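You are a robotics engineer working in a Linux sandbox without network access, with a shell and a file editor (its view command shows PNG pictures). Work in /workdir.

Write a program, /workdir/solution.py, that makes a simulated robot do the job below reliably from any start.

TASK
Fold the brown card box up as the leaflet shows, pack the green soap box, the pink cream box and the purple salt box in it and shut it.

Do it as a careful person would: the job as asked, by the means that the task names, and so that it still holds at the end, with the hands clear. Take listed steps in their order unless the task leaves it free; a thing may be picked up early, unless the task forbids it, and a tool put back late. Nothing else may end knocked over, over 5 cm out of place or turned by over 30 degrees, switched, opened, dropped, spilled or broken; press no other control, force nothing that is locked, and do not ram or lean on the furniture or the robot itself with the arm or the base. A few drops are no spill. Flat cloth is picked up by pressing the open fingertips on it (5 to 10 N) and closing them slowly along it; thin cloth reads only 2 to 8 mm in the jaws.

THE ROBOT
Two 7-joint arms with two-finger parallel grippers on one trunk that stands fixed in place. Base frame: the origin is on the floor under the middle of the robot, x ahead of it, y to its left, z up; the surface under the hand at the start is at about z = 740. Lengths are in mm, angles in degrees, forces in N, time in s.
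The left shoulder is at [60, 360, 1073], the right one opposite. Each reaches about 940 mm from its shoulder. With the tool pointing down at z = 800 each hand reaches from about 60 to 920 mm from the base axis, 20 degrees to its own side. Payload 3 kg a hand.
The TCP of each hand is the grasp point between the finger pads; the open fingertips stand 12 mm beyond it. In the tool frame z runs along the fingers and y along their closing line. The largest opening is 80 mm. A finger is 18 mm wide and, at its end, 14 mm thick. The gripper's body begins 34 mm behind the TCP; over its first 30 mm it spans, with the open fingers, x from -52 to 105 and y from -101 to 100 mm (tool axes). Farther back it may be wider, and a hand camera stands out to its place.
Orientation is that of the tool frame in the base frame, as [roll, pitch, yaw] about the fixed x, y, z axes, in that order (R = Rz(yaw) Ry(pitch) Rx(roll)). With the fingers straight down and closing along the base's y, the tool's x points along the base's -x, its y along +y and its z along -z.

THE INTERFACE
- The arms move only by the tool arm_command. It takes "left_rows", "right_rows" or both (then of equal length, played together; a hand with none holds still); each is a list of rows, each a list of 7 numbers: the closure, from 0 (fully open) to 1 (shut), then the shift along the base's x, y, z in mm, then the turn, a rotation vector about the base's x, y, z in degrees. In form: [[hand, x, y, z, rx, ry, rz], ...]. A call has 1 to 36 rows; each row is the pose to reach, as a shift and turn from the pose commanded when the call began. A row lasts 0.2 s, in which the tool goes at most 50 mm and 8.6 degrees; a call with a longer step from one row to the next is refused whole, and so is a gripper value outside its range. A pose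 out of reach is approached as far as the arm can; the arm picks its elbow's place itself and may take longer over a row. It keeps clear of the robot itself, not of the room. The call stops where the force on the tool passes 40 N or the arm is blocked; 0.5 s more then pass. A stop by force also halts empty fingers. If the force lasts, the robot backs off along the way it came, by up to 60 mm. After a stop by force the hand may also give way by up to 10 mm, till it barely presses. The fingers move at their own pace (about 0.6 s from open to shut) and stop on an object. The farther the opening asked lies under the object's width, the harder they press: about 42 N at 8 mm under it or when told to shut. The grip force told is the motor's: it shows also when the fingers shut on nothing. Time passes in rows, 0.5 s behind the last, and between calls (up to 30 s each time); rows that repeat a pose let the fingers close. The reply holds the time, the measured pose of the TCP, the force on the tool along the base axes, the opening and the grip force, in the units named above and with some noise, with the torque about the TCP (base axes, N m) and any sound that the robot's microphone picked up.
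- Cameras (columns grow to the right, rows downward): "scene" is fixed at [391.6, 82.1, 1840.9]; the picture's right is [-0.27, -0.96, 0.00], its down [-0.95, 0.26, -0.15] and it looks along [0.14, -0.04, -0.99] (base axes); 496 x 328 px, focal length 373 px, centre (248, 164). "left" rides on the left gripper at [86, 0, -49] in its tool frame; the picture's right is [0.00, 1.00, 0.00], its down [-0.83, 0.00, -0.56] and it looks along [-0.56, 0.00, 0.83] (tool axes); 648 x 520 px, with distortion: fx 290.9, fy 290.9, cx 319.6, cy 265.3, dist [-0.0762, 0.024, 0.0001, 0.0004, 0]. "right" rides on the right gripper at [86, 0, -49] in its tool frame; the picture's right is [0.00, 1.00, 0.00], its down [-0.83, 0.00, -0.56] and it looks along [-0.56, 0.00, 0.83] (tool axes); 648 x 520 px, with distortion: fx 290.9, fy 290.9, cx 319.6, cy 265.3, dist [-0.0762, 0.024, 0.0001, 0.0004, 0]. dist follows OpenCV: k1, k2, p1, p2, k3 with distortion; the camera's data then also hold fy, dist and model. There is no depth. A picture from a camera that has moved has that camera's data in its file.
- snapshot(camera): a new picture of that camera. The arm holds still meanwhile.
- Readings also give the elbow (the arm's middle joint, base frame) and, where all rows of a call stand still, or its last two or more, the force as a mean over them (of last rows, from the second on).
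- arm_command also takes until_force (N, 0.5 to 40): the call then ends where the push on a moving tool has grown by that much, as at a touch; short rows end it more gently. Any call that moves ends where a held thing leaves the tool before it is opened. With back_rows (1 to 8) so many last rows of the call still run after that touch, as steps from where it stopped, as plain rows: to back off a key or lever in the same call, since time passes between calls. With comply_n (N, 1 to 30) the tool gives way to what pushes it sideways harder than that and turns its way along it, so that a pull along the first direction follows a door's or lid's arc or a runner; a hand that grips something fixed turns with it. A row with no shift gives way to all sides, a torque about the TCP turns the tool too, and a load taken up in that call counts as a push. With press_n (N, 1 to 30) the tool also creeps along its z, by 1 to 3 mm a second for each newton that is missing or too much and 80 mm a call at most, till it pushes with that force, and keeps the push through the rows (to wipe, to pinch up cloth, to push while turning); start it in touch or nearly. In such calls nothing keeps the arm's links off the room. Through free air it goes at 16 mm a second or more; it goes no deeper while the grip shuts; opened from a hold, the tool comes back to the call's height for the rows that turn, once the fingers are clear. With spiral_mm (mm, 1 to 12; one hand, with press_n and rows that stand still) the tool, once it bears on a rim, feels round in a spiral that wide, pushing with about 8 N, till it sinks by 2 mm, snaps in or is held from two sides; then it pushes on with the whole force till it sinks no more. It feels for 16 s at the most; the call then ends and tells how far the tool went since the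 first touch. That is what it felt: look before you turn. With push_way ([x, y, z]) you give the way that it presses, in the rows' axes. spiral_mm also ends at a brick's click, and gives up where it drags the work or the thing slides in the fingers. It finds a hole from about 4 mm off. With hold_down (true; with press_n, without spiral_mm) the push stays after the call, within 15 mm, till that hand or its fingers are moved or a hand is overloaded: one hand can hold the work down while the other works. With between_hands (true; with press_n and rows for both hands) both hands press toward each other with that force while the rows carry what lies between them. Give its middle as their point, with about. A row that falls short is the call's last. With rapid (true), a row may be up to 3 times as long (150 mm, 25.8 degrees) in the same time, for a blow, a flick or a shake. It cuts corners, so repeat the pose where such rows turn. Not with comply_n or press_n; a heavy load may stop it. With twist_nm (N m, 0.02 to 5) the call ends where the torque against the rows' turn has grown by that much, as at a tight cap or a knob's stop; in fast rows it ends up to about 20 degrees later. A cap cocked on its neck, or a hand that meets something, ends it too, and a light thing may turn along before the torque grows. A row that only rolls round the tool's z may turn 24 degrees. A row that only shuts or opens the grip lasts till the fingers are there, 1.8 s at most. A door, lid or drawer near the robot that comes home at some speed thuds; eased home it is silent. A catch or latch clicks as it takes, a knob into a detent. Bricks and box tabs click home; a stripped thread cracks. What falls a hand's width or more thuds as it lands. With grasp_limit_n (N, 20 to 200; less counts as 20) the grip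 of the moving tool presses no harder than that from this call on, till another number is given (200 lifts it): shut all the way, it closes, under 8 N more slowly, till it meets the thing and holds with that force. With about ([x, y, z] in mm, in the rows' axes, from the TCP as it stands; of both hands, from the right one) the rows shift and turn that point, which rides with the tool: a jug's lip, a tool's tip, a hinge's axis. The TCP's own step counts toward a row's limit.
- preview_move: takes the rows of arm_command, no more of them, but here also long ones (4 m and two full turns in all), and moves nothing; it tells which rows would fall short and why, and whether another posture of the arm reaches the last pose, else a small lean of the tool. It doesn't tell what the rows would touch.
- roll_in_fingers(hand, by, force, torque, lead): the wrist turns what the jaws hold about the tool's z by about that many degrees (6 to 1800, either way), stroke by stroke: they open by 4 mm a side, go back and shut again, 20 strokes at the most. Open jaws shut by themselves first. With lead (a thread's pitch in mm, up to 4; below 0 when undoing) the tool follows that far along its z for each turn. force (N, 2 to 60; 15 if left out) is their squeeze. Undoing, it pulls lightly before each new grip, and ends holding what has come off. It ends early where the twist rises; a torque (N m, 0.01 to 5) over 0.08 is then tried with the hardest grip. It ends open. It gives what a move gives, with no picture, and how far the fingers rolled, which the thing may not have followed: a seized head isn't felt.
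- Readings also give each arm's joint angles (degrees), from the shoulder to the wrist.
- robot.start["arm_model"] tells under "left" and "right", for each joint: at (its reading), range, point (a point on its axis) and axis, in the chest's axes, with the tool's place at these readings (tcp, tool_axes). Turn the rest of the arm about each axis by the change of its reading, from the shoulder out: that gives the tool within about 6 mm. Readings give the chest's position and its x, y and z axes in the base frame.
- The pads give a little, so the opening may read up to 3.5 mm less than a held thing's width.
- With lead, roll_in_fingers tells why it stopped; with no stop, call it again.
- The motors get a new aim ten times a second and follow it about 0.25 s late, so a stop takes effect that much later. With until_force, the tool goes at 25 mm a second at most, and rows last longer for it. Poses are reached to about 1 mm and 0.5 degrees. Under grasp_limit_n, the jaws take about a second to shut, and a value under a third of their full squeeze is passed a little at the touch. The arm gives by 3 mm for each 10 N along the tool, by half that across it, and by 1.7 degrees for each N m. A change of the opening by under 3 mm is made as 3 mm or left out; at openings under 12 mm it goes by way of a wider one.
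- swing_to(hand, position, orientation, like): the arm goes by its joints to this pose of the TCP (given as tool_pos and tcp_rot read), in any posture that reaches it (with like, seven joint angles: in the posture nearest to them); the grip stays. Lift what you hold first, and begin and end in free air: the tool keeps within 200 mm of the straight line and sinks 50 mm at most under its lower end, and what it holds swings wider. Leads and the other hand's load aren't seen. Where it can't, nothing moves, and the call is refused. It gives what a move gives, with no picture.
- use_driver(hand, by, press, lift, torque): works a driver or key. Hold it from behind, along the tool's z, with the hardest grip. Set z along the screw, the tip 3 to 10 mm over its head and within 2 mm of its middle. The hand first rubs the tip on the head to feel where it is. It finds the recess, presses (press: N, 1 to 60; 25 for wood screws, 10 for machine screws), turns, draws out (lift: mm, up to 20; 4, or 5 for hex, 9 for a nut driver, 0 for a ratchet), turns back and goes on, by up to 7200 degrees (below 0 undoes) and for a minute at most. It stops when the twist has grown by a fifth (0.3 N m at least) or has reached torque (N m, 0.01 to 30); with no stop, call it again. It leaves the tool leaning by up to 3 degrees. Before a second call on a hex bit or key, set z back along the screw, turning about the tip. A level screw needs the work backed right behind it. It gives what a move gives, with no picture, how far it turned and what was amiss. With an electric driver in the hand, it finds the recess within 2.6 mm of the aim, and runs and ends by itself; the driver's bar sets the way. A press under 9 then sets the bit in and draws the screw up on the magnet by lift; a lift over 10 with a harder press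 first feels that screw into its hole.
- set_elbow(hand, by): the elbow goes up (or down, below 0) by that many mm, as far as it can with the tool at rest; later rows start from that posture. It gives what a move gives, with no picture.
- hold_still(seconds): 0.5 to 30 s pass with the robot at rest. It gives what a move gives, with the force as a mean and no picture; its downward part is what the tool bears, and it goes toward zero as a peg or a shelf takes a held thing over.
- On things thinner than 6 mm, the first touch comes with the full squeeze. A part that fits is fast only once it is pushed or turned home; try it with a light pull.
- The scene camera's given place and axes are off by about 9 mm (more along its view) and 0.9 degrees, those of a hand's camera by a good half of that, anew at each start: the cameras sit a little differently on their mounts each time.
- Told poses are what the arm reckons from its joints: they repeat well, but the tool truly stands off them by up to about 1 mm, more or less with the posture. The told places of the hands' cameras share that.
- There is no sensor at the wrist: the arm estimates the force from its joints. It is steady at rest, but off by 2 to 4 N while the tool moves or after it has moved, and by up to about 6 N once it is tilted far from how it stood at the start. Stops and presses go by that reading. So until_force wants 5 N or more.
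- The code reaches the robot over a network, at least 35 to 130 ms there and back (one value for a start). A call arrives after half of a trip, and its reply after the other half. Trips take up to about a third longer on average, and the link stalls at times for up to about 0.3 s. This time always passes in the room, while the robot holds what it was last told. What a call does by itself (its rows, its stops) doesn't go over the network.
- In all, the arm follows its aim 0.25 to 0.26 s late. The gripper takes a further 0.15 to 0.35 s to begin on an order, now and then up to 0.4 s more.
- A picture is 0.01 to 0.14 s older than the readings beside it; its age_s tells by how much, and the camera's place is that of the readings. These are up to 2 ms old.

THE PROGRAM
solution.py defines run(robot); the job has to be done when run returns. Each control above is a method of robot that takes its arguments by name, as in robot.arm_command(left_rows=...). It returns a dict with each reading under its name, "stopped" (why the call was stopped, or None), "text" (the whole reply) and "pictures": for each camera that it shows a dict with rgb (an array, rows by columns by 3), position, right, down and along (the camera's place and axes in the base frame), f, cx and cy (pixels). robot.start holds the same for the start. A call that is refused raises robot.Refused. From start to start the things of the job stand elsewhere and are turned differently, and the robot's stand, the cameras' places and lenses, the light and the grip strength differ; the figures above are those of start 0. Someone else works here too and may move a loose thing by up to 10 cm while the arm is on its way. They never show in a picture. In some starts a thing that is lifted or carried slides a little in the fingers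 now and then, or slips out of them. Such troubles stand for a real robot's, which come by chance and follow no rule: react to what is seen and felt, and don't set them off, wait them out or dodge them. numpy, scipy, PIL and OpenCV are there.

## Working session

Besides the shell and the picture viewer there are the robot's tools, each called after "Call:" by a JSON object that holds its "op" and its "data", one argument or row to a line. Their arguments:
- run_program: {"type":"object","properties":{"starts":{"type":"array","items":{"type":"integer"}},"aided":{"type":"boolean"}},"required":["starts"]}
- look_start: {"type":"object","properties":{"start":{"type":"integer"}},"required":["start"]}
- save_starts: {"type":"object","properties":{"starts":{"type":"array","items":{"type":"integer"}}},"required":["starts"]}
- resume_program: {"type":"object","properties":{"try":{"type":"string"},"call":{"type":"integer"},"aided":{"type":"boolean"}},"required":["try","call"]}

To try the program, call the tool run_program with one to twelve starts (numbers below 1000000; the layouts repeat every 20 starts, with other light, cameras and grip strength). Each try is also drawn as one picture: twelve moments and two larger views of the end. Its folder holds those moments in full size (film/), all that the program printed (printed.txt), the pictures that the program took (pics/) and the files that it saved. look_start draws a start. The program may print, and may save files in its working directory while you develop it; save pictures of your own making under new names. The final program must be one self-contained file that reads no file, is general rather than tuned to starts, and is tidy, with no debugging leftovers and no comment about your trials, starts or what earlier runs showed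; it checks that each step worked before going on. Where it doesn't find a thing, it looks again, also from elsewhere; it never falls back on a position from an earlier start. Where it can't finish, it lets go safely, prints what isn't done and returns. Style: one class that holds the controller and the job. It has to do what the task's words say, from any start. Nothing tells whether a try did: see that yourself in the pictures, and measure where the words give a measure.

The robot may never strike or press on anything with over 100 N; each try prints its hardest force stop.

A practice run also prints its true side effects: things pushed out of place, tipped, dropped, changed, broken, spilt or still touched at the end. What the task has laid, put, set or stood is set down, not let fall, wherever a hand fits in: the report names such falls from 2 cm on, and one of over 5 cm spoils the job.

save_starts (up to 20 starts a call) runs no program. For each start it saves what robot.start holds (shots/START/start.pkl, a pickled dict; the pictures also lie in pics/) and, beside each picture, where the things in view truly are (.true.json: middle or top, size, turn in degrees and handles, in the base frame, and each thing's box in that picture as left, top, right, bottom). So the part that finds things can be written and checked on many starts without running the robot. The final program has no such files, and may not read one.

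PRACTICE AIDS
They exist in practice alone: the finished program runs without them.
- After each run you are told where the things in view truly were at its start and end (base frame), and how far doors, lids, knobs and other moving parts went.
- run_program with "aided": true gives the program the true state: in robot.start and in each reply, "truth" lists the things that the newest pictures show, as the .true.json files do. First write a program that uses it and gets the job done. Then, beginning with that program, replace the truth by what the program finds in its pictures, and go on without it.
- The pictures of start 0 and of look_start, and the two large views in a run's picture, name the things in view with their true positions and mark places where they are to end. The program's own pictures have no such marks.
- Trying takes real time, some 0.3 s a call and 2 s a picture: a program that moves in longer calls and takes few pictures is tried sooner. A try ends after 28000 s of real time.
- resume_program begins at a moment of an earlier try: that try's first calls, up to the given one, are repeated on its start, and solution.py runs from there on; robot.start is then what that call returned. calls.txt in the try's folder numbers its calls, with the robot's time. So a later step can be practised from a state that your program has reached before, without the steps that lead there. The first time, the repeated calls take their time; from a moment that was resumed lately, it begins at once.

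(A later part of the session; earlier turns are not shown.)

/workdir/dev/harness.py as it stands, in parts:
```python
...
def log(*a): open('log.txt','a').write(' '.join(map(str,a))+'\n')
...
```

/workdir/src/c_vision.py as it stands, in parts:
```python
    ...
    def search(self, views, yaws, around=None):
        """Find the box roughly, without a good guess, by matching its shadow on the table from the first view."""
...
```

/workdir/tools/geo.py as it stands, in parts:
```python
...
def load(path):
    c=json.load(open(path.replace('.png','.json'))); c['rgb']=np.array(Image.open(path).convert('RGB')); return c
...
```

```bash
cd /workdir; cat src/d_room.py
```

```text
    # ------------------------------------------------------------------ the room and the cartons

    def map_room(self, views):
        """Find the table's outline and the leaflet's foot from where bare table is seen."""
        cells = MAP_CORNER + CELL * np.moveaxis(np.indices(MAP_SHAPE), 0, -1)
        maps = np.array([self.from_above(view) for view in views])
        bare = cv2.morphologyEx((maps == TABLE).any(0).astype(np.uint8), cv2.MORPH_OPEN, np.ones((3, 3)))
        clear = bare | (maps > BROWN).any(0)
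        for _, _, _, outline in PANELS.values():
            corners = (self.world(np.c_[outline, np.zeros(len(outline))])[:, :2] - MAP_CORNER) / CELL
            cv2.fillPoly(clear, [np.round(corners[:, ::-1]).astype(np.int32)], 1)
        clear = cv2.morphologyEx(clear, cv2.MORPH_CLOSE, np.ones((3, 3)))
        _, labels, stats, _ = cv2.connectedComponentsWithStats(clear)
        self.table_edges = ConvexHull(cells[(labels == 1 + stats[1:, cv2.CC_STAT_AREA].argmax()) & (bare > 0)]).equations

        def shapes_at(yaw):
            half = LEAFLET_WIDTH / 2
            return [(spin(yaw).apply([(-m, -half - m, 0), (-m, half + m, 0), (60, half + m, 0), (60, -half - m, 0)]), weight)
                    for m, weight in ((40, -1), (0, 1))]

        leaflet, score = self.match(1.0 - 2 * clear, shapes_at, range(-40, 41, 2))
        self.leaflet = leaflet if score > 0.6 else None

    def inside_table(self, points):
        return -(points[..., :2] @ self.table_edges[:, :2].T + self.table_edges[:, 2]).max(-1)

    def find_carton(self, view, kind):
        """Fit the carton's block, lying on one of its long faces, to its outline in the view; None if not seen."""
        colour = cv2.morphologyEx((view.classes == kind).astype(np.uint8), cv2.MORPH_OPEN, np.ones((3, 3)))
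        count, labels, stats, _ = cv2.connectedComponentsWithStats(
            cv2.morphologyEx(colour * self.over_table(view), cv2.MORPH_CLOSE, np.ones((13, 13))))
        if count < 2 or stats[1:, cv2.CC_STAT_AREA].max() < 120:
            return None
        blob = (labels == 1 + stats[1:, cv2.CC_STAT_AREA].argmax()).astype(np.uint8)
        pale = (view.classes == OTHER) & (view.light > np.median(view.light[blob > 0]))
        pale = cv2.morphologyEx(pale.astype(np.uint8), cv2.MORPH_OPEN, np.ones((3, 3)))
        for _ in range(int(blob.sum() ** 0.5 / 2)):  # glare and white print belong to the carton
            blob |= cv2.dilate(blob, np.ones((5, 5))) & pale
        pixels = np.argwhere(blob)[:, ::-1]
        directions = vec(cos(np.arange(0, 360, 7.5)), sin(np.arange(0, 360, 7.5)))
        extent = (pixels @ directions).max(0)
        middle = self.on_level(view, pixels.mean(0), self.table + 14)
        floor = self.table + CARD * (np.abs(self.local(middle)[:2]).max() < 85)
        corners = np.indices((2, 2, 2)).reshape(3, -1).T - vec(0.5, 0.5, 0)

        def misses(values, size):
            outline = self.project(view, spin(values[2]).apply(corners * size) + (*values[:2], floor))
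            return np.r_[(outline @ directions).max(0) + values[3] - extent, 3 * values[3]]

        length, width, height = CARTONS[kind][1]
        cost, values, size = min(
            ((fit.cost * doubt, tuple(fit.x), size)
             for size, doubt in (((length, width, height), 1), ((length, height, width), 2)) for yaw in (0, 60, 120)
             for fit in [least_squares(misses, (*middle[:2], yaw, 0), loss="soft_l1", max_nfev=25, args=(size,))]))
        return SimpleNamespace(place=vec(*values[:2], floor), yaw=values[2], size=vec(*size), misfit=cost / len(extent))

    def note_cartons(self, views):
        """Keep the best sighting of each carton; gives the kinds that were seen."""
        seen = {}
        for kind in CARTONS:
            sightings = [carton for view in views if (carton := self.find_carton(view, kind))]
            if sightings:
                seen[kind] = min(sightings, key=lambda carton: carton.misfit)
        self.cartons.update(seen)
        return list(seen)

    # ------------------------------------------------------------------ where to work

    def clearance(self, points, cartons):
        """Distance from base-frame points to the leaflet and to the cartons."""
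        def in_frame(origin, yaw):
            return np.moveaxis((points - origin) @ spin(yaw).as_matrix(), -1, 0)

        gaps = [np.full(points.shape[:-1], np.inf)]
        if self.leaflet is not None:
            depth, along, height = in_frame((*self.leaflet[:2], self.table), self.leaflet[2])
            gaps.append(np.maximum(np.abs(along) - LEAFLET_WIDTH / 2, height * sin(LEAFLET_LEAN) - depth * cos(LEAFLET_LEAN)))
        for carton in cartons:
            x, y, z = in_frame(carton.place, carton.yaw)
            gaps.append(np.max([np.abs(x) - carton.size[0] / 2, np.abs(y) - carton.size[1] / 2, z - carton.size[2]], 0))
        return np.min(gaps, 0)

    def slack(self, boxes, station):
        """For each pose of the box, the least room that it leaves for the station's work and on the way there."""
        def placed(points, poses=boxes):
            turns = Rotation.from_euler("z", poses[:, 2:], degrees=True).as_matrix()
            return points @ turns.transpose(0, 2, 1) + np.c_[poses[:, :2], np.full(len(poses), self.table)][:, None]

        loose = [carton for carton in self.cartons.values() if carton.place[2] == self.table]
        outline = self.rim()[0][::4] * (1, 1, 0)
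        room = [self.inside_table(placed(station.supported)).min(1), self.clearance(placed(outline), loose).min(1)]
        for share in (0.33, 0.67):
            room.append(self.clearance(placed(outline, self.box + share * (boxes - self.box)), loose).min(1) + 15)
        for hand, point, angles in station.hands:
            room.append(self.clearance(placed(point + attitude(angles).apply(HAND)), loose).min(1))
            tip, flange = np.moveaxis(placed(point + attitude(angles).apply([(0, 0, 0), (0, 0, -219)])), 1, 0)
            axis, outward = (tip - flange) / 219, (flange - SHOULDERS[hand]) * (1, 1, 0)
            outward -= axis * (outward * axis).sum(1, keepdims=True)
            wrist = flange - 88 * outward / np.linalg.norm(outward, axis=1, keepdims=True)
            span = np.linalg.norm(wrist - SHOULDERS[hand], axis=1)
            room += [span - 230, 705 - span]
        return np.min(room, 0)

    def plan(self, station):
        """The pose to take the box to for a stage; None if it is well enough where it is."""
        low, high = station.yaws
        grid = np.meshgrid(np.arange(380, 700, 12), np.arange(-260, 310, 20), np.arange(low, high + 1, 5))
        boxes = np.vstack([self.box, np.reshape(grid, (3, -1)).T])
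        away = (boxes - station.best) * (1, 1, 6)
        cost = 0.05 * np.linalg.norm(away, axis=1) - np.minimum(self.slack(boxes, station), 28)
        if low - 3 <= self.box[2] <= high + 3 and cost[0] < cost.min() + 8:
            return None
        return boxes[1 + cost[1:].argmin()]
```

```bash
cd /workdir/runs; sed -n 1,32p 051_start57/log.txt | cut -c1-220; echo; sed -n 18,30p 051_start55/log.txt | cut -c1-220
```

```text
--- find the blank (call 0)
1 [3] views_from:1060 L -142.2,179.3,279.1 F-1,0,1 g79.9 R -143.6,-291.1,278.5 F0,-1,-1 g79.9 brown@439,46,741,21,0 green@494,-261,751,26,0 pink@412,-391,751,-136,0 purple@605,-242,751,-135,0 
2 [3] views_from:1062 snap left
3 [3] views_from:1062 snap right
4 [7] views_from:1060 L 83.3,205.8,248.0 F-1,1,2 g79.9 R -76.1,-188.3,248.0 F-1,1,-1 g79.9 
5 [7] views_from:1062 snap left
6 [7] views_from:1062 snap right
7 [11] views_from:1060 L 56.0,193.4,188.3 F-0,0,0 g79.9 R -83.6,-149.9,188.4 F1,-0,1 g79.9 
8 [11] views_from:1062 snap left
9 [11] views_from:1062 snap right
   SURVEY 440.1,45.7,20.9 err 1.0,-0.3,-0.3 leaflet [742. 192.  -6.] {'left': '4.4,3.4,-2.7,-0.3,0.2,-0.0', 'right': '-4.0,-0.2,4.7,0.2,0.3,-0.0', 'scene': '0.0,0.0,0.0,0.0,0.0,0.0'} {3: '494,-264,740', 4: '411,-393,740'
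--- raise the first side (call 9)
10 [16] hover:614 L -0.0,85.0,129.6 F-1,2,-1 g79.9 R -29.8,-164.9,150.6 F-1,2,-1 g79.9 
11 [16] locate:454 snap left
12 [16] locate:454 snap right
   LOCATE moved 1.1 440.0,46.8,20.9 err 1.2,0.8,-0.3 0.2s
13 [18] bear_down:634 L -0.7,84.2,9.0 F-1,-1,1 g79.9 
14 [20] bear_down:635 L -0.1,84.7,5.2 F-1,0,2 g79.9 TOUCH
15 [21] bear_down:637 L -0.1,84.5,4.7 F-5,5,22 g79.7 
16 [22] inspect:623 L -0.1,84.5,4.7 F-5,5,22 g79.7 R -30.3,-164.9,150.9 F-0,0,-1 g79.9 
17 [22] locate:454 snap right
   LOCATE moved 0.2 440.2,46.8,20.8 err 0.8,1.0,-0.3 0.1s
18 [24] peel:715 L -0.3,84.4,4.7 F-7,5,23 g79.7 R -162.6,-71.9,20.0 F0,1,2 g0.0 
19 [25] peel:718 L -0.2,84.4,4.7 F-6,5,22 g79.7 R -161.7,-71.8,7.3 F-1,-1,0 g0.0 
20 [26] peel:719 R -162.3,-72.2,2.1 F-1,1,0 g0.0 TOUCH
21 [27] peel:722 R -162.1,-72.3,1.9 F-1,1,0 g0.0 
22 [28] press_harder:647 L -0.1,84.7,4.5 F-2,2,27 g79.9 
23 [31] peel:729 L 1.7,84.8,4.6 F3,3,26 g79.9 R -132.8,-73.8,45.5 F-11,-4,6 g0.0 brown@443,47,741,22,0 sN=49 
24 [35] fold_up:747 R -57.5,-71.7,32.6 F0,-0,6 g0.0 brown@449,51,741,24,0 feN=-7 beN=-7 sN=139 stopped in row 17 (left hand): the force on the tool passed its limit at 40 N (the readings are from after the stop); the com
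   TROUBLE a move was cut short (stopped in row 17 (left hand): the force on the tool passed its limit at 40 N (the readings are from after the stop); the commanded pose is now the measured one)
25 [36] lift_off:603 R -60.1,-71.8,54.3 F-3,1,-1 g0.0 brown@458,56,741,28,0 feN=-1 sN=109 beN=-1 
26 [37] lift_off:604 R -59.1,-71.6,126.8 F-1,1,0 g0.0 sN=72 

14 [18] bear_down:635 L -0.1,84.4,4.6 F3,1,-0 g80.0 TOUCH
15 [19] bear_down:637 L 0.7,84.0,4.2 F-4,4,18 g80.0 
16 [20] inspect:623 L 0.7,84.0,4.2 F-4,3,18 g80.0 R -30.1,-165.4,150.5 F-1,-2,1 g80.0 
17 [20] locate:454 snap right
   LOCATE moved 1.3 585.9,67.5,1.0 err 0.5,0.9,0.1 0.1s
18 [22] peel:715 L -0.5,84.5,4.2 F-4,3,18 g80.0 R -162.6,-72.0,20.5 F-2,2,2 g0.0 
19 [23] peel:718 L -0.5,84.5,4.2 F-4,3,19 g80.0 R -162.4,-71.8,8.5 F-2,2,4 g0.0 
20 [25] peel:719 R -162.6,-71.8,2.4 F-1,1,2 g0.0 TOUCH
21 [26] peel:722 R -162.5,-71.8,2.2 F-1,1,2 g0.0 
22 [27] press_harder:647 L -0.4,84.6,4.1 F0,3,22 g80.0 
23 [28] press_harder:647 L -0.5,84.6,4.0 F-0,2,28 g80.0 
24 [30] peel:729 L 1.4,84.7,3.8 F4,2,25 g80.0 R -132.2,-73.7,45.2 F-13,-3,5 g0.0 brown@589,67,741,2,0 sN=48 
25 [34] fold_up:747 R -58.3,-72.2,31.2 F-1,-1,9 g0.0 brown@594,68,741,4,0 feN=-13 sN=141 beN=-13 stopped in row 17 (left hand): the force on the tool passed its limit at 40 N (the readings are from after the stop); the c
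```

```bash
cd /workdir/runs; grep -n -B22 -A3 -m1 TROUBLE 051_start44/log.txt | cut -c1-200; echo; grep -A24 -- '--- roll' 051_start59/log.txt | cut -c1-200
```

```text
95-76 [127] lift_front:791 L 1.6,85.4,3.7 F-4,-2,25 g80.0 R 0.3,-235.6,119.3 F-0,0,-1 g0.0 
96-77 [128] peel:715 L 1.7,85.4,3.7 F-5,-1,28 g80.0 R 0.4,-229.9,19.7 F1,-1,-0 g0.0 
97-78 [129] peel:718 L 1.7,85.4,3.7 F-5,-1,26 g80.0 R -0.3,-230.1,5.4 F-1,-0,-0 g0.0 
98-79 [130] peel:719 R -0.4,-229.9,0.8 F1,1,0 g0.0 TOUCH
99-80 [131] peel:722 R 0.6,-230.5,0.9 F-0,0,0 g0.0 
100-81 [132] press_harder:647 L 1.6,85.3,3.6 F-6,1,27 g80.0 
101-82 [137] peel:729 L 1.9,85.6,3.6 F-6,1,28 g80.0 R 0.3,-159.9,102.8 F-0,-1,0 g0.0 top=4 front=12 
102-83 [138] lift_front:793 L 1.6,85.4,3.6 F-6,2,28 g80.0 R 0.1,-199.0,115.4 F-0,-0,-2 g0.0 
103-84 [138] inspect:623 L 1.6,85.4,3.6 F-5,0,27 g80.0 R -0.3,-215.3,139.4 F0,0,-0 g0.0 
104-85 [138] locate:454 snap right
105-   LOCATE moved 2.1 500.6,157.2,-0.8 err 1.8,1.4,-0.1 front 14/12 0.2s
106---- roll the inner wall in (call 85)
107-86 [141] roll_front:818 L -0.6,85.5,3.6 F-6,0,28 g80.0 R 1.2,-234.8,7.2 F-1,-1,-0 g0.0 
108-87 [142] roll_front:819 L -0.6,85.6,3.6 F-5,1,27 g80.0 R 0.4,-201.5,53.6 F-1,-5,0 g0.0 inner=4 top=11 front=28 
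109-88 [144] roll_front:820 L -0.5,85.5,3.6 F-6,2,28 g80.0 R 0.9,-168.8,71.7 F1,-3,1 g39.6 inner=8 top=16 front=54 feN=85 sF=86 sN=86 
110-89 [146] roll_front:821 L -0.5,85.5,3.6 F-5,1,27 g80.0 R 0.9,-121.9,53.0 F-1,-1,2 g39.9 top=9 front=90 inner=2 feF=90 feN=90 
111-90 [148] roll_front:823 L -0.5,85.5,3.6 F-5,1,27 g80.0 
112-91 [150] roll_front:825 L -0.7,85.4,3.6 F-5,1,26 g80.0 R 1.0,-166.9,78.7 F0,0,-2 g42.6 top=8 front=62 feF=85 feN=86 
113-92 [152] roll_front:826 L -0.6,85.4,3.6 F-5,-0,27 g80.0 R 0.8,-84.2,65.4 F-0,-3,2 g42.6 top=46 inner=13 front=91 feF=94 feN=96 sF=84 
114-93 [154] roll_front:828 L -0.6,85.4,3.6 F-5,1,27 g80.0 R 1.0,-81.8,52.1 F-0,0,5 g43.4 top=75 front=88 feN=94 sF=86 
115-94 [156] roll_front:831 L -0.1,229.9,129.2 F-0,-2,0 g80.0 top=78 inner=11 
116-95 [158] roll_front:833 R 1.4,-78.3,40.4 F-0,-0,0 g27.3 brown@500,158,741,-1,0 top=98 inner=39 front=90 feF=92 feN=92 sF=90 sN=90 stopped in row 7 (right hand): the held thing left the tool; the c
117:   TROUBLE a move was cut short (stopped in row 7 (right hand): the held thing left the tool; the commanded pose is now the measured one)
118-96 [159] lift_off:603 L -0.2,230.3,154.6 F-1,-1,1 g80.0 
119-97 [160] lift_off:604 L -0.2,230.3,154.5 F-1,-1,1 g80.0 feF=90 feN=90 
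120-98 [162] lift_off:603 R 1.6,-78.9,64.0 F-0,0,-2 g15.1 brown@500,159,757,-1,5 inner=62 lid=2 back=2 

--- roll the inner wall in (call 84)
85 [131] roll_front:818 L 1.7,85.0,3.8 F-6,3,28 g80.0 R -1.1,-233.8,7.0 F-1,-1,-0 g0.0 
86 [133] roll_front:819 L 1.8,85.1,3.8 F-4,4,27 g80.0 R -0.9,-202.6,54.3 F-5,-8,1 g0.0 inner=13 top=21 front=15 
87 [134] roll_front:820 L 1.8,85.1,3.8 F-5,4,27 g80.0 R -0.5,-167.9,71.4 F1,-4,2 g39.8 inner=18 top=50 front=31 
88 [136] roll_front:821 L 1.9,85.1,3.8 F-5,3,28 g80.0 R -0.7,-121.8,52.2 F-1,-3,-0 g39.8 inner=16 top=96 front=38 sN=88 
89 [138] roll_front:823 L 1.9,85.1,3.8 F-4,4,27 g80.0 
90 [140] roll_front:825 L 1.7,85.0,3.8 F-4,4,28 g80.0 R -0.5,-166.0,78.8 F-0,0,-2 g42.9 inner=6 top=52 front=17 
91 [143] roll_front:826 L 1.7,85.0,3.8 F-4,3,27 g80.0 R -0.3,-84.9,66.6 F-1,-9,8 g43.0 inner=11 front=25 top=114 feN=92 feF=93 sN=90 
92 [144] roll_front:828 L 1.8,85.1,3.8 F-4,4,28 g80.0 R -0.1,-84.4,51.2 F-1,-8,4 g43.4 front=16 top=135 feN=108 feF=107 sF=86 sN=86 
93 [147] roll_front:831 L 1.4,229.6,129.0 F-1,-0,0 g80.0 brown@452,124,742,-5,0 front=8 feN=89 feF=89 top=132 
94 [150] roll_front:833 R -0.4,-85.6,33.0 F-1,3,8 g10.5 brown@452,136,743,-5,1 front=1 top=134 feF=84 feN=84 
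95 [152] roll_front:839 R -0.4,-78.8,37.2 F-1,-1,1 g29.5 brown@452,140,742,-5,0 front=6 top=126 feF=83 feN=83 
--- lock the tabs (call 95)
96 [153] lock_tabs:849 R -0.0,-78.2,17.4 F1,0,4 g29.4 front=0 top=148 feF=94 feN=94 
97 [155] lock_tabs:850 R 0.7,-83.3,22.2 F0,2,13 g18.6 brown@453,137,742,-6,0 inner=6 feF=89 feN=89 
98 [156] lock_tabs:853 R 0.7,-82.7,23.5 F-0,0,3 g19.5 inner=10 top=142 
99 [163] lock_tabs:854 R 0.8,-82.3,25.9 F-4,-1,9 g15.1 inner=6 top=144 feF=87 feN=87 
100 [164] lock_tabs:853 R 1.2,-81.5,26.4 F-1,0,2 g16.2 brown@454,139,742,-6,0 inner=10 top=140 
101 [170] lock_tabs:854 R 1.1,-82.4,28.9 F-2,-2,7 g12.8 inner=7 feF=86 feN=86 
102 [172] lock_tabs:853 R 1.8,-82.3,30.0 F-0,-2,2 g15.4 brown@455,142,742,-6,0 inner=10 top=134 feF=83 feN=83 
103 [174] lock_tabs:854 R 1.5,-83.0,32.0 F-0,-4,9 g13.0 inner=6 
104 [176] lock_tabs:853 R 1.5,-83.7,33.4 F-0,-3,4 g14.8 brown@455,147,742,-6,0 inner=8 top=126 
105 [178] lock_tabs:854 R 1.9,-83.7,36.5 F-1,-5,13 g11.7 brown@456,149,742,-6,0 inner=4 
106 [180] lock_tabs:853 R 1.6,-82.7,32.7 F0,-2,1 g13.3 brown@457,160,742,-6,0 inner=6 top=116 
107 [186] lock_tabs:854 R 2.7,-83.6,37.0 F-2,-6,14 g3.0 brown@459,179,742,-5,0 inner=1 top=94 
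```

```bash
cd /workdir/runs; for r in 049_* 051_*; do echo "$r $(awk '/--- raise the first/{f=1} /--- bring the blank/{f=0} f' $r/log.txt | grep -E 'peel:.*F.*F|fold_up|LOCATE' | sed -n '5,9p' | sed -E 's/^[0-9]+ \[[0-9]+\] //; s/ g[0-9.]+//g; s/(peel|fold_up):[0-9]+ //; s/stopped.*/STOP/; s/,741//g; s/ (fe|be)[NF]=[-0-9]+//g; s/L [-0-9.,]+ /L /; s/LOCATE moved/LOC/' | cut -c1-70 | sed -n '1p;2p;5p' | tr '\n' '|')"; done | cut -c1-230
```

```text
049_start21 L F-1,2,17 R -161.8,-71.9,0.7 F-0,1,-0 |L F2,0,16 R -129.2,-72.0,43.1 F-1,1,-0 brown@626,94,6,0 sN=6 |L F4,1,15 R -130.2,-71.9,84.5 F0,3,-1 |
049_start22 L F-2,3,20 R -162.3,-72.3,0.3 F0,1,0 |L F5,1,17 R -133.4,-73.8,42.8 F-11,-5,4 brown@519,123,8,0 sN=46 |L F4,1,16 R -130.2,-72.4,84.3 F0,-1,-0 sN=89 |
049_start23 L F1,5,18 R -162.4,-72.3,0.3 F0,0,-0 brown@653,56,19,0 |L F4,3,16 R -130.2,-71.8,42.3 F-1,0,0 brown@658,58,21,0 sN=11 |L F4,3,17 R -129.6,-71.7,85.1 F0,-0,0 sN=86 |
049_start24 L F-3,0,20 R -161.8,-72.1,0.9 F1,1,-1 |L F0,1,18 R -130.0,-72.0,43.0 F0,1,-3 brown@518,196,-2,0 |L F-1,0,20 R -130.9,-72.7,83.9 F2,1,-0 |
049_start25 L F-7,1,18 R 161.6,-72.4,1.3 F-0,1,-0 brown@595,-9,-20,0 |L F-8,1,19 R 133.8,-74.2,46.0 F6,-1,2 brown@593,-9,-21,0 sF=50 |L F-6,1,18 R 129.5,-72.0,84.3 F-1,2,-1 sF=86 |
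049_start26 L F-1,3,19 R -162.6,-72.3,0.5 F-1,-0,1 |L F4,1,17 R -132.9,-73.5,43.3 F-11,-5,5 brown@521,199,17,0 sN=46 |L F4,2,17 R -129.8,-71.7,84.1 F3,1,-2 sN=90 |
049_start27    LOC 1.3 611.0,166.0,-9.5 err -0.4,0.9,-0.2 0.1s|L F-5,1,18 R -158.4,-76.2,88.0 F1,-1,-0 right hand out of reach, appro|L F-5,1,18 R -162.8,-72.2,21.0 F0,-2,0 |
049_start30 L F-6,-0,20 R 161.4,-72.2,0.8 F-0,2,0 brown@577,57,-34,0 |L F-6,1,20 R 134.7,-74.3,44.7 F7,-4,4 sF=50 |L F-5,1,19 R 129.6,-72.6,84.9 F0,-1,0 sF=87 |
049_start31 L F0,1,20 R -162.4,-72.0,0.5 F-0,-0,-0 |L F4,1,18 R -130.0,-71.7,43.0 F0,-1,-2 brown@512,234,8,0 sN=11 |L F5,2,18 R -130.4,-72.5,84.5 F-1,-0,-0 sN=88 |
049_start33    LOC 0.9 591.3,206.1,-12.3 err 0.1,-0.0,-0.3 0.1s|L F-4,-1,18 R -139.0,-89.8,98.0 F-1,-1,-3 right hand out of reach, app|L F-6,-3,18 R -140.7,-88.5,97.4 F-2,0,-3 right hand out of reach, appr|
049_start37 L F2,10,24 R -161.7,-72.1,0.8 F1,-3,-1 |L F4,9,23 R -133.7,-73.4,44.7 F-10,-9,7 brown@441,46,22,0 sN=50 |L F4,8,23 R -129.3,-71.5,84.3 F2,-1,-1 sN=90 |
049_start39 L F-2,2,23 R -162.1,-72.1,0.8 F-1,1,0 |L F2,2,21 R -133.4,-74.0,43.9 F-12,-7,5 brown@456,136,-1,0 sN=48 |L F2,2,22 R -129.2,-72.3,84.6 F-1,-0,-2 sN=90 |
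051_start41 L F2,3,24 R -132.0,-74.1,45.0 F-11,-4,3 brown@627,94,6,0 sN=48 |L F4,3,23 R -56.9,-71.9,27.3 F-11,-1,16 brown@629,95,7,0 sN=145 |   LOC 3.4 628.5,95.7,7.2 err -0.2,0.7,0.0 sN 89/88 feN -22/-24 0.2s|
051_start44 L F1,1,27 R -131.9,-72.9,45.5 F-9,-6,3 brown@518,197,-2,0 sN=49 |L F2,1,26 R -59.6,-71.6,26.3 F-14,-7,15 sN=145 |   LOC 0.6 518.0,198.7,-1.5 err -0.5,1.9,-0.1 sN 90/90 feN -29/-29 0.2|
051_start47 L F2,1,23 R -132.6,-73.5,45.1 F-11,-6,3 brown@614,165,-9,0 sN=48 |L F3,1,23 R -60.0,-71.8,26.6 F-16,-7,15 sN=145 |   LOC 0.5 614.2,166.2,-8.3 err -0.3,0.8,0.1 sN 90/89 feN -27/-28 0.2s|
051_start51 L F1,-2,28 R -132.1,-73.6,45.3 F-12,-5,6 brown@511,234,7,0 sN=49 |L F1,-2,27 R -60.0,-72.2,25.8 F-17,-8,18 sN=145 |   LOC 1.0 512.9,234.3,7.2 err 1.3,0.1,-0.0 sN 90/90 feN -29/-30 0.2s|
051_start52 L F2,0,25 R -132.9,-73.9,44.4 F-10,-3,3 brown@505,162,-9,0 sN=48 |L F2,0,25 R -59.9,-72.1,26.2 F-14,-5,17 sN=145 |   LOC 0.9 505.1,162.2,-9.5 err 0.5,0.5,-0.3 sN 89/89 feN -26/-27 0.2s|
051_start53    LOC 2.9 592.7,207.4,-11.1 err -1.5,1.1,0.1 0.2s|   LOC 1.5 594.2,207.2,-11.2 err -0.6,1.1,0.2 0.1s|L F2,-0,27 R -131.2,-73.4,45.6 F-9,-3,5 brown@598,206,-11,0 sN=50 |
051_start54 L F3,2,26 R -131.7,-74.1,45.7 F-10,-7,4 brown@503,87,-2,0 sN=49 |L F4,2,25 R -59.4,-72.3,25.5 F-15,-4,16 sN=146 |   LOC 1.0 503.0,88.1,-1.6 err -0.4,0.9,-0.0 sN 91/90 feN -31/-32 0.2s|
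051_start55 L F4,2,25 R -132.2,-73.7,45.2 F-13,-3,5 brown@589,67,2,0 sN=48 |R -58.3,-72.2,31.2 F-1,-1,9 brown@594,68,4,0 sN=141 STOP|   LOCATE LOST 589.1,67.8,1.8 err -17.9,-2.3,-6.3 0.8s|
051_start56 L F4,3,26 R -132.8,-73.7,44.5 F-10,-3,4 brown@447,124,15,0 sN=48 |L F5,3,26 R -59.1,-71.8,25.8 F-15,-2,17 sN=146 |   LOC 1.2 447.8,124.9,14.7 err 1.3,0.4,-0.2 sN 91/90 feN -30/-31 0.2s|
051_start57 L F3,3,26 R -132.8,-73.8,45.5 F-11,-4,6 brown@443,47,22,0 sN=49 |R -57.5,-71.7,32.6 F0,-0,6 brown@449,51,24,0 sN=139 STOP|   LOCATE LOST 443.2,48.5,21.6 err -17.6,-1.5,-7.1 0.9s|
051_start58 L F-9,0,28 R 134.3,-74.0,45.8 F9,-3,3 sF=50 |L F-8,0,27 R 60.8,-72.5,27.8 F11,-5,13 sF=144 |   LOC 0.5 457.9,197.1,-27.0 err 0.7,1.5,-0.2 sF 90/88 feF -25/-24 0.2|
051_start59 L F3,1,25 R -132.8,-74.4,45.3 F-9,-6,4 brown@456,136,-1,0 sN=48 |L F4,1,25 R -60.3,-72.3,25.5 F-15,-6,17 sN=146 |   LOC 0.8 456.0,137.2,-1.2 err -0.8,1.0,0.0 sN 91/90 feN -32/-32 0.2s|
```

```bash
cd /workdir/runs; grep -B12 -A12 -m1 TROUBLE 051_start51/log.txt | cut -c1-190; echo; grep -B7 -m1 TROUBLE 051_start56/log.txt | cut -c1-330; grep PLAN 051_start56/log.txt
```

```text
57 [85] fold_up:747 L 0.3,85.9,4.2 F-6,-4,30 g80.2 R 61.2,-72.5,28.7 F10,-5,18 g0.0 feF=-16 beF=-16 sF=144 
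58 [91] fold_up:749 L 0.2,86.0,4.2 F-7,-4,30 g80.2 R 58.6,-72.5,24.6 F8,-2,9 g0.0 feF=-48 beF=-48 sF=152 
59 [93] fold_up:750 L 0.3,86.0,4.2 F-7,-4,30 g80.2 R 129.7,-72.9,84.5 F1,0,1 g0.0 feF=-21 beF=-21 sF=87 
60 [95] inspect:623 L 0.3,85.9,4.2 F-6,-2,29 g80.2 R -30.1,-165.3,149.2 F0,-0,1 g79.4 
61 [95] locate:454 snap right
   LOCATE moved 1.5 412.4,280.3,-10.0 err -0.7,0.2,0.0 sF 89/87 feF -22/-21 0.2s
--- fold the far front ear (call 61)
62 [98] fold_front_ear:775 L 1.6,86.1,4.2 F-6,-4,29 g80.2 R 153.0,-126.7,15.8 F-1,-0,1 g30.4 
63 [100] fold_front_ear:776 L 1.6,86.1,4.2 F-6,-5,30 g80.2 R 69.6,-102.7,16.6 F-1,-1,-0 g30.4 feF=82 sF=89 
64 [104] fold_front_ear:781 L 1.7,86.1,4.2 F-8,-1,30 g80.2 R 73.1,-50.2,30.6 F1,1,2 g29.6 feF=150 sF=93 
65 [106] fold_front_ear:782 L 1.7,86.1,4.2 F-8,-1,30 g80.2 
66 [107] fold_front_ear:783 R 73.2,-64.1,29.5 F1,-1,1 g29.6 brown@412,289,741,-10,0 feF=133 sF=89 stopped in row 3 (left hand): the force on the tool passed its limit at 40 N (the readings a
   TROUBLE a move was cut short (stopped in row 3 (left hand): the force on the tool passed its limit at 40 N (the readings are from after the stop); the commanded pose is now the measured o
67 [108] lift_off:603 R 72.5,-63.4,56.4 F-1,-2,0 g29.6 feF=128 
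68 [110] lift_off:604 R 72.6,-63.9,131.4 F0,-0,2 g29.6 sF=88 feF=85 
69 [111] lift_off:602 L 2.1,86.0,4.3 F-1,-5,4 g80.2 
70 [112] lift_off:603 L 1.6,86.0,29.1 F-1,-2,-1 g80.2 
71 [113] lift_off:604 L 1.0,86.8,129.6 F1,-2,1 g80.2 
72 [115] hover:614 L 0.1,85.7,129.1 F1,-2,2 g80.2 R -30.3,-164.5,151.9 F-0,-2,2 g79.4 
73 [115] locate:454 snap left
74 [115] locate:454 snap right
75 [115] locate:459 snap scene
76 [115] locate:459 snap scene
   LOCATE LOST 412.4,280.3,-10.0 err 2.2,-9.5,-0.1 sN 90/89 sF 89/88 1.6s
   TROUBLE the box is not seen where it was

--- fold the near front ear (call 67)
68 [115] fold_front_ear:775 L 0.2,84.9,3.8 F-5,1,30 g80.0 R -152.6,-126.2,15.2 F-2,0,-1 g30.4 
69 [117] fold_front_ear:776 L 0.1,84.9,3.8 F-5,1,30 g80.0 R -69.8,-102.9,15.6 F-2,-1,-1 g30.4 feN=83 
70 [120] fold_front_ear:781 L 0.2,84.9,3.8 F-5,1,30 g80.0 R -72.9,-50.2,30.7 F-2,-2,-0 g29.4 feN=151 
71 [122] fold_front_ear:782 L 0.2,84.9,3.8 F-5,2,30 g80.0 
72 [123] fold_front_ear:783 L 0.4,84.9,3.8 F-4,1,30 g80.0 R -82.1,-115.2,88.6 F0,1,-1 g29.4 feN=83 
73 [125] inspect:623 L 0.2,84.9,3.8 F-5,1,30 g80.0 R -58.2,-139.1,116.2 F-0,0,-2 g80.0 right hand out of reach, approached as far as the arm can: row 2 (row 2: joint 6, 7 at its end (1 is at the shoulder); short by 19.0 mm and 4.0 degrees)
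   TROUBLE a pose was out of reach
   PLAN [440. 120.  -5.] slack 31
   PLAN [440. 120.  -5.] slack 31
```

```bash
cd /workdir; cat > tools/front.py <<'E'
"front.py RUNGLOB...: true creases through lift_front and roll_front"
import sys,glob,re
for g in sys.argv[1:]:
  for r in sorted(glob.glob(f'/workdir/runs/{g}*')):
    S={}; out=[]; on=False
    for l in open(r+'/log.txt'):
        if l.startswith('--- lift the front'): on=True; out.append('s%d,%d e%d,%d |'%tuple(S.get(k,0) for k in('sN','sF','feN','feF')))
        if l.startswith('--- lock') or l.startswith('END'): break
        if l.startswith('--- roll'): out.append('||')
        if not l[0].isdigit():
            if on and 'TROUBLE' in l: out.append('T')
            continue
        for k,v in re.findall(r' (\w+)=(-?\d+)',l): S[k]=int(v)
        m=re.search(r'(peel|roll_front):\d+.* R [-\d.]+,([-\d.]+),([-\d.]+) F(\S+)',l)
        if on and m and (m[1]=='roll_front' or float(m[3])>80) and float(m[3])>20 and len(out)<11:
            out.append('%d/%d/%d'%tuple(S.get(k,0) for k in('front','top','inner'))+('(%s)'%m[4].split(',',1)[1] if m[1]=='roll_front' and len(out)<5 else ''))
    print(r[-11:],*out)
E
python tools/front.py 048 049 051; cd runs; grep -B3 -m1 TROUBLE 051_start53/log.txt | cut -c1-200;  grep -B4 -m1 TROUBLE 051_start41/log.txt | cut -c1-200; grep -B4 TROUBLE 051_start58/log.txt | tail -5| cut -c1-330
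```

```text
/048_start0 s87,87 e83,83 | 11/3/0 || 27/12/5(-6,2) 54/16/9(-4,1) 90/9/2 63/7/2 91/46/13 88/74/13 88/90/74 88/84/58
048_start19 s88,87 e82,83 | 3/3/-2 T 51/15/8 || 32/8/2 52/18/10 90/11/4 60/9/4 91/46/15 91/66/20
/048_start8 s86,87 e85,84 | 44/22/14 || 30/11/4(0,1) 52/20/9(-1,3) 90/11/2 62/9/2 91/46/14 89/74/14 89/95/67 89/92/52
/048_start9 s90,89 e83,83 | 44/21/14 || 28/10/4(-1,2) 53/16/8(-2,3) 90/9/2 62/9/2 91/47/12 88/75/12 88/96/65 88/92/50
049_start21 s87,88 e85,84 | 44/21/14 || 29/10/4(-3,-0) 54/15/8(-1,2) 90/9/2 62/9/2 91/47/13 88/75/13 88/91/72 88/85/57
049_start22 s89,87 e83,83 | 12/4/0 || 27/11/5(-2,1) 54/16/8(-3,1) 89/9/2 62/9/2 91/45/13 88/74/13 88/90/73 88/84/57
049_start23 s86,87 e83,83 | 44/21/14 || 28/10/4(-3,-1) 54/16/8(-0,3) 89/8/2 62/8/2 91/45/13 89/69/15 89/91/72 89/85/56
049_start24
049_start25 s90,87 e83,85 | 45/20/14 || 29/9/4(-0,-0) 54/15/8(-2,1) 90/8/2 62/8/2 91/47/13 89/76/13 89/96/66 89/90/51
049_start26 s87,87 e84,84 | 45/21/14 || 31/10/4(-4,-0) 54/16/8(-5,1) 90/9/2 63/7/2 91/46/14 88/74/14 88/90/72 88/85/56
049_start27
049_start30 s86,86 e83,83 | 44/20/14 || 28/10/4(-2,1) 54/16/8(-3,2) 90/10/2 62/8/2 91/45/14 89/68/17 89/91/72 89/84/57
049_start31 s88,87 e83,83 | 6/3/-2 T 51/16/8 || 30/8/2 53/15/8 89/8/2 62/8/2 91/45/13 90/68/13
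049_start33
049_start37 s88,88 e83,83 | 11/4/0 || 26/13/6(-7,2) 54/16/8(-4,1) 90/9/2 62/9/2 91/47/14 88/77/14 88/92/70 88/87/53
049_start39 s89,88 e84,83 | 4/4/-2 T 50/18/9 || 30/9/2 54/16/8 90/9/2 62/9/2 91/48/13 88/76/13
051_start41 s87,87 e83,83 | 7/2/-2 || 19/16/10(-6,1) 49/21/12(-3,-1) 88/11/4 60/10/4 91/44/15 89/72/15 89/95/67 89/89/51
051_start44 s88,87 e83,83 | 12/4/0 || 28/11/4(-5,0) 54/16/8(-3,1) 90/9/2 62/8/2 91/46/13 88/75/13 90/98/39 T T T T T
051_start47 s89,87 e83,83 | 8/4/-2 || 24/14/7(-5,-0) 52/17/8(-3,2) 90/9/2 62/9/2 91/46/13 88/75/13 88/92/71 88/86/55
051_start51
051_start52 s88,86 e83,85 | 7/3/-2 || 18/18/11(-10,2) 54/16/8(-3,2) 90/9/2 63/8/2 91/46/13 88/74/13 88/89/75 88/84/57
051_start53 s88,86 e84,85 | 7/3/-2 T 53/14/7 || 33/8/2 55/14/7 90/9/2 63/7/2 91/47/13 88/75/13
051_start54 s87,88 e83,83 | 43/22/14 || 28/11/4(-2,0) 54/17/8(-2,0) 90/10/2 62/8/2 91/47/13 89/75/13 89/89/75 89/84/58
051_start55
051_start56
051_start57
051_start58 s89,88 e83,85 | 4/3/-2 T 53/14/8 || 31/7/2 54/14/8 90/8/2 62/8/2 91/46/13 88/76/13
051_start59 s89,89 e83,82 | 5/3/-2 || 15/21/13(-8,1) 31/50/18(-4,2) 38/96/16 17/52/6 25/114/11 16/135/11 1/134/11 6/126/11
22 [27] press_harder:647 L -0.3,84.8,3.5 F-3,-1,22 g80.1 
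23 [27] press_harder:647 L -0.2,84.8,3.4 F-6,-1,29 g80.1 
24 [29] peel:729 R -153.1,-72.0,3.4 F-1,0,1 g0.0 brown@594,206,741,-11,0 stopped in row 6 (left hand): the force on the tool passed its limit at 40 N (the readings are from after the stop); the comman
   TROUBLE a move was cut short (stopped in row 6 (left hand): the force on the tool passed its limit at 40 N (the readings are from after the stop); the commanded pose is now the measured one)
220 [370] hover:614 R -0.1,-87.7,139.3 F-2,1,0 g40.3 
221 [370] locate:454 snap right
   LOCATE moved 3.7 520.2,-21.9,-20.6 err -0.1,-1.4,0.2 back -0/0 0.1s
222 [372] pinch:671 R 0.7,-87.2,24.4 F-1,-1,1 g40.3 stopped in row 6 (right hand): the force on the tool passed its limit at 40 N (the readings are from after the stop); the commanded pose is now the 
   TROUBLE a move was cut short (stopped in row 6 (right hand): the force on the tool passed its limit at 40 N (the readings are from after the stop); the commanded pose is now the measured one)
204 [328] hover:614 R -0.7,-19.5,169.9 F0,0,-1 g75.5 
205 [328] locate:454 snap right
   LOCATE moved 1.4 467.2,83.4,-14.7 err 1.2,0.3,-0.1 back 29/30 0.2s
206 [331] hold_lid:995 R -0.3,146.2,130.5 F3,-1,-2 g75.5 right hand out of reach, approached as far as the arm can: row 8 (row 8: the arm would meet the other arm; short by 4.0 mm and 0.0 degrees)
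   TROUBLE a pose was out of reach
```

```bash
cd /workdir/runs; grep -h -o 'front [-0-9]*/[-0-9]*' 049_*/log.txt 051_*/log.txt | sort -t/ -k2 -n | uniq -c | awk '{printf "%s(%s) ", $3, $1}'; echo; python - <<'E'
import json,pickle
J={j[0]:j for j in map(json.loads,open('051_start56/joints.txt'))}
for n in (46,50,55,60,62,63,64,66,68,69,70,72,73,74,75,76): 
    if n in J: print(n,J[n][2])
s=pickle.load(open('../shots/0/start.pkl','rb'))
print([j['range'] for j in s['arm_model']['right']['joints']] if 'joints' in s['arm_model']['right'] else s['arm_model']['right'])
E
sed -n '/fold the near front ear/,$p' 051_start56/log.txt | sed -n '9,18p' | cut -c1-260; grep -A32 'pack the pink' 051_start53/log.txt | cut -c1-180
```

```text
-8/4(1) 5/4(2) 7/4(1) 10/5(1) 7/6(2) 7/7(2) 8/7(2) 10/8(1) 13/11(1) 14/12(2) 15/14(2) 16/14(3) 16/15(1) 20/18(1) 22/19(1) 22/20(1) 23/20(1) 52/50(1) 50/51(1) 52/51(2) 55/51(1) 
46 [22.0, 2.6, 21.2, 144.5, -2.1, 33.0, -40.4]
50 [25.2, 45.7, 12.2, 98.7, -16.5, 36.4, -38.4]
55 [25.7, 39.4, 12.8, 106.1, -16.5, 34.4, -35.6]
62 [9.9, 41.5, 25.9, 113.2, 6.6, 38.1, -60.8]
63 [18.7, 38.7, 22.9, 121.2, 6.4, 9.0, -55.4]
64 [18.7, 38.7, 22.9, 121.2, 6.4, 9.0, -55.4]
66 [17.2, 2.7, 26.2, 144.7, -2.6, 32.6, -38.5]
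68 [40.9, 23.2, 13.5, 142.9, -111.8, 17.3, 79.9]
69 [37.3, 28.1, 8.6, 133.6, -106.4, 12.2, 66.3]
70 [60.6, 39.8, -20.6, 114.8, -111.4, -27.1, 79.5]
72 [58.9, 25.5, -23.1, 128.8, -116.3, -26.7, 77.1]
73 [52.1, 25.3, -11.8, 116.1, -157.1, -33.0, 118.6]
74 [52.4, 24.1, -12.1, 116.7, -157.3, -33.0, 118.7]
75 [52.4, 24.1, -12.1, 116.6, -157.3, -33.0, 118.7]
76 [52.4, 24.0, -12.1, 116.7, -157.3, -33.0, 118.8]
{'at': [14.64, -12.92, 7.26, 136.49, 1.93, 56.29, 20.59], 'range': [[-164.0, 164.0], [-99.0, 99.0], [-164.0, 164.0], [6.0, 174.0], [-164.0, 164.0], [-33.0, 179.0], [-209.0, 119.0]], 'point': [[60.0, -360.0, 0.0], [60.0, -360.0, 0.0], [-8.4, -377.9, 308.0], [66.2, -347.6, 326.3], [407.1, -216.2, 182.1], [407.1, -216.2, 182.1], [489.5, -185.2, 75.2]], 'axis': [[0.0, 0.0, 1.0], [-0.2527, 0.9676, 0.0], [-0.2163, -0.0565, 0.9747], [-0.3699, 0.9287, -0.0283], [0.7789, 0.2934, -0.5543], [-0.3526, 0.9358, -0.0002], [0.0009, 0.0002, -1.0]], 'slides': [False, False, False, False, False, False, False], 'tcp': [489.6, -185.2, -24.8], 'tool_axes': [[-1.0, -0.0009, -0.0009], [-0.0009, 1.0, 0.0002], [0.0009, 0.0002, -1.0]]}
74 [126] lift_off:603 L 0.2,84.9,3.8 F-4,1,30 g80.0 R -59.0,-139.3,123.0 F-0,-1,-1 g80.0 right hand out of reach, approached as far as the arm can: row 2 (row 2: joint 6, 7 at its end (1 is at the shoulder); short by 10.0 mm and 1.0 degrees)
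75 [127] lift_off:602 L 0.2,84.9,3.8 F-4,1,30 g80.0 
76 [128] lift_off:603 L -1.7,86.7,17.8 F2,1,2 g80.0 
77 [130] lift_off:604 L -1.6,86.6,129.7 F1,1,1 g80.0 
78 [131] hover:614 L -0.7,86.0,129.5 F1,1,1 g80.0 R -60.2,-140.8,129.2 F-1,0,-2 g80.0 right hand out of reach, approached as far as the arm can: row 2 (row 2: joint 6, 7 at its end (1 is at the shoulder); short by 22.0 mm and 6.0 degrees)
   TROUBLE a pose was out of reach
79 [132] lift_off:603 L -1.1,85.9,154.9 F2,-1,1 g80.0 
80 [133] lift_off:604 L -1.0,85.9,154.6 F2,-0,1 g80.0 
81 [134] lift_off:603 R -61.0,-141.5,135.5 F-0,0,-2 g80.0 right hand out of reach, approached as far as the arm can: row 2 (row 2: joint 6, 7 at its end (1 is at the shoulder); short by 10.0 mm and 1.0 degrees)
82 [135] hover:614 L -0.6,85.7,141.7 F1,0,1 g80.0 R -60.0,-142.4,135.6 F0,0,-2 g80.0 right hand out of reach, approached as far as the arm can: row 2 (row 2: joint 6, 7 at its end (1 is at the shoulder); short by 19.0 mm and 6.0 degrees)
--- pack the pink cream box (call 201)
202 [340] seek:916 R 224.9,-382.4,109.8 F-1,0,1 g49.5 lid=-2 
203 [340] seek:923 snap right
   CARTON 4 713,-271,740 local 223.8,-382.2,0.0 yaw 171 h22 mis 0.21 err 0.6,-0.2 0.1
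204 [341] pack:944 R 225.0,-381.6,38.3 F-1,-0,1 g49.5 
205 [343] pack:945 R 224.6,-382.1,12.5 F-0,0,2 g49.5 
206 [346] pack:947 R 224.5,-382.2,12.5 F-0,0,2 g29.5 
207 [348] put_in:963 R 224.1,-382.1,82.5 F-1,-0,1 g29.5 pink@712,-270,821,-9,0 
208 [350] put_in:964 R 106.4,-194.8,84.1 F-2,-1,1 g22.7 pink@647,-119,751,-9,0 stopped in row 8 (right hand): the held thing left the tool; the commanded pose is now the measured o
209 [352] put_in:973 R 106.3,-194.7,89.2 F-1,-1,1 g0.0 
210 [353] put_in:977 R 106.3,-194.8,89.1 F-1,-1,1 g35.0 
211 [354] put_in:978 R 106.0,-195.1,111.1 F-1,-1,1 g35.0 
212 [354] locate:454 snap left
   LOCATE moved 1.0 561.4,144.2,-10.4 err -0.5,-1.0,0.4 0.1s
213 [357] seek:916 R 223.5,-381.0,110.3 F-2,1,2 g49.9 
214 [357] seek:923 snap right
   CARTON 4 670,-128,740 local 155.9,-247.8,0.0 yaw 24 h22 mis 10.91 err 23.1,-8.7 32.5
215 [359] seek:916 R 155.4,-248.3,110.8 F-1,-1,1 g49.9 
216 [359] seek:923 snap right
   CARTON 4 648,-118,740 local 132.5,-242.0,0.0 yaw -10 h22 mis 0.82 err 1.1,1.3 -1.2
217 [361] pack:944 R 132.3,-242.2,39.0 F-1,-1,1 g42.0 
218 [363] pack:945 R 132.1,-242.3,13.7 F-1,-0,1 g42.0 
219 [366] pack:947 R 132.0,-242.4,13.8 F-1,-1,1 g29.5 pink@647,-117,751,-10,0 
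220 [367] put_in:963 R 132.3,-242.5,84.3 F-2,0,-0 g29.5 pink@647,-117,821,-10,0 
221 [369] put_in:964 R 7.7,-38.3,86.6 F-2,-1,0 g29.5 pink@561,106,824,-10,0 
222 [369] locate:454 snap left
   LOCATE moved 0.9 561.4,145.1,-10.4 err -0.6,-0.0,0.3 0.1s
223 [371] put_in:966 R 8.0,-37.7,30.7 F0,-0,0 g29.5 pink@562,107,768,-10,0 
224 [373] put_in:967 R 8.6,-37.7,19.3 F-0,0,6 g29.0 pink@562,107,754,-10,0 
225 [375] put_in:977 R 8.5,-37.6,19.3 F-2,0,1 g35.0 
226 [377] put_in:978 R 8.2,-38.4,110.3 F-0,0,0 g35.0 
227 [377] locate:454 snap left
   LOCATE moved 0.7 561.4,144.4,-10.4 err -0.5,-0.7,0.4 0.1s
```

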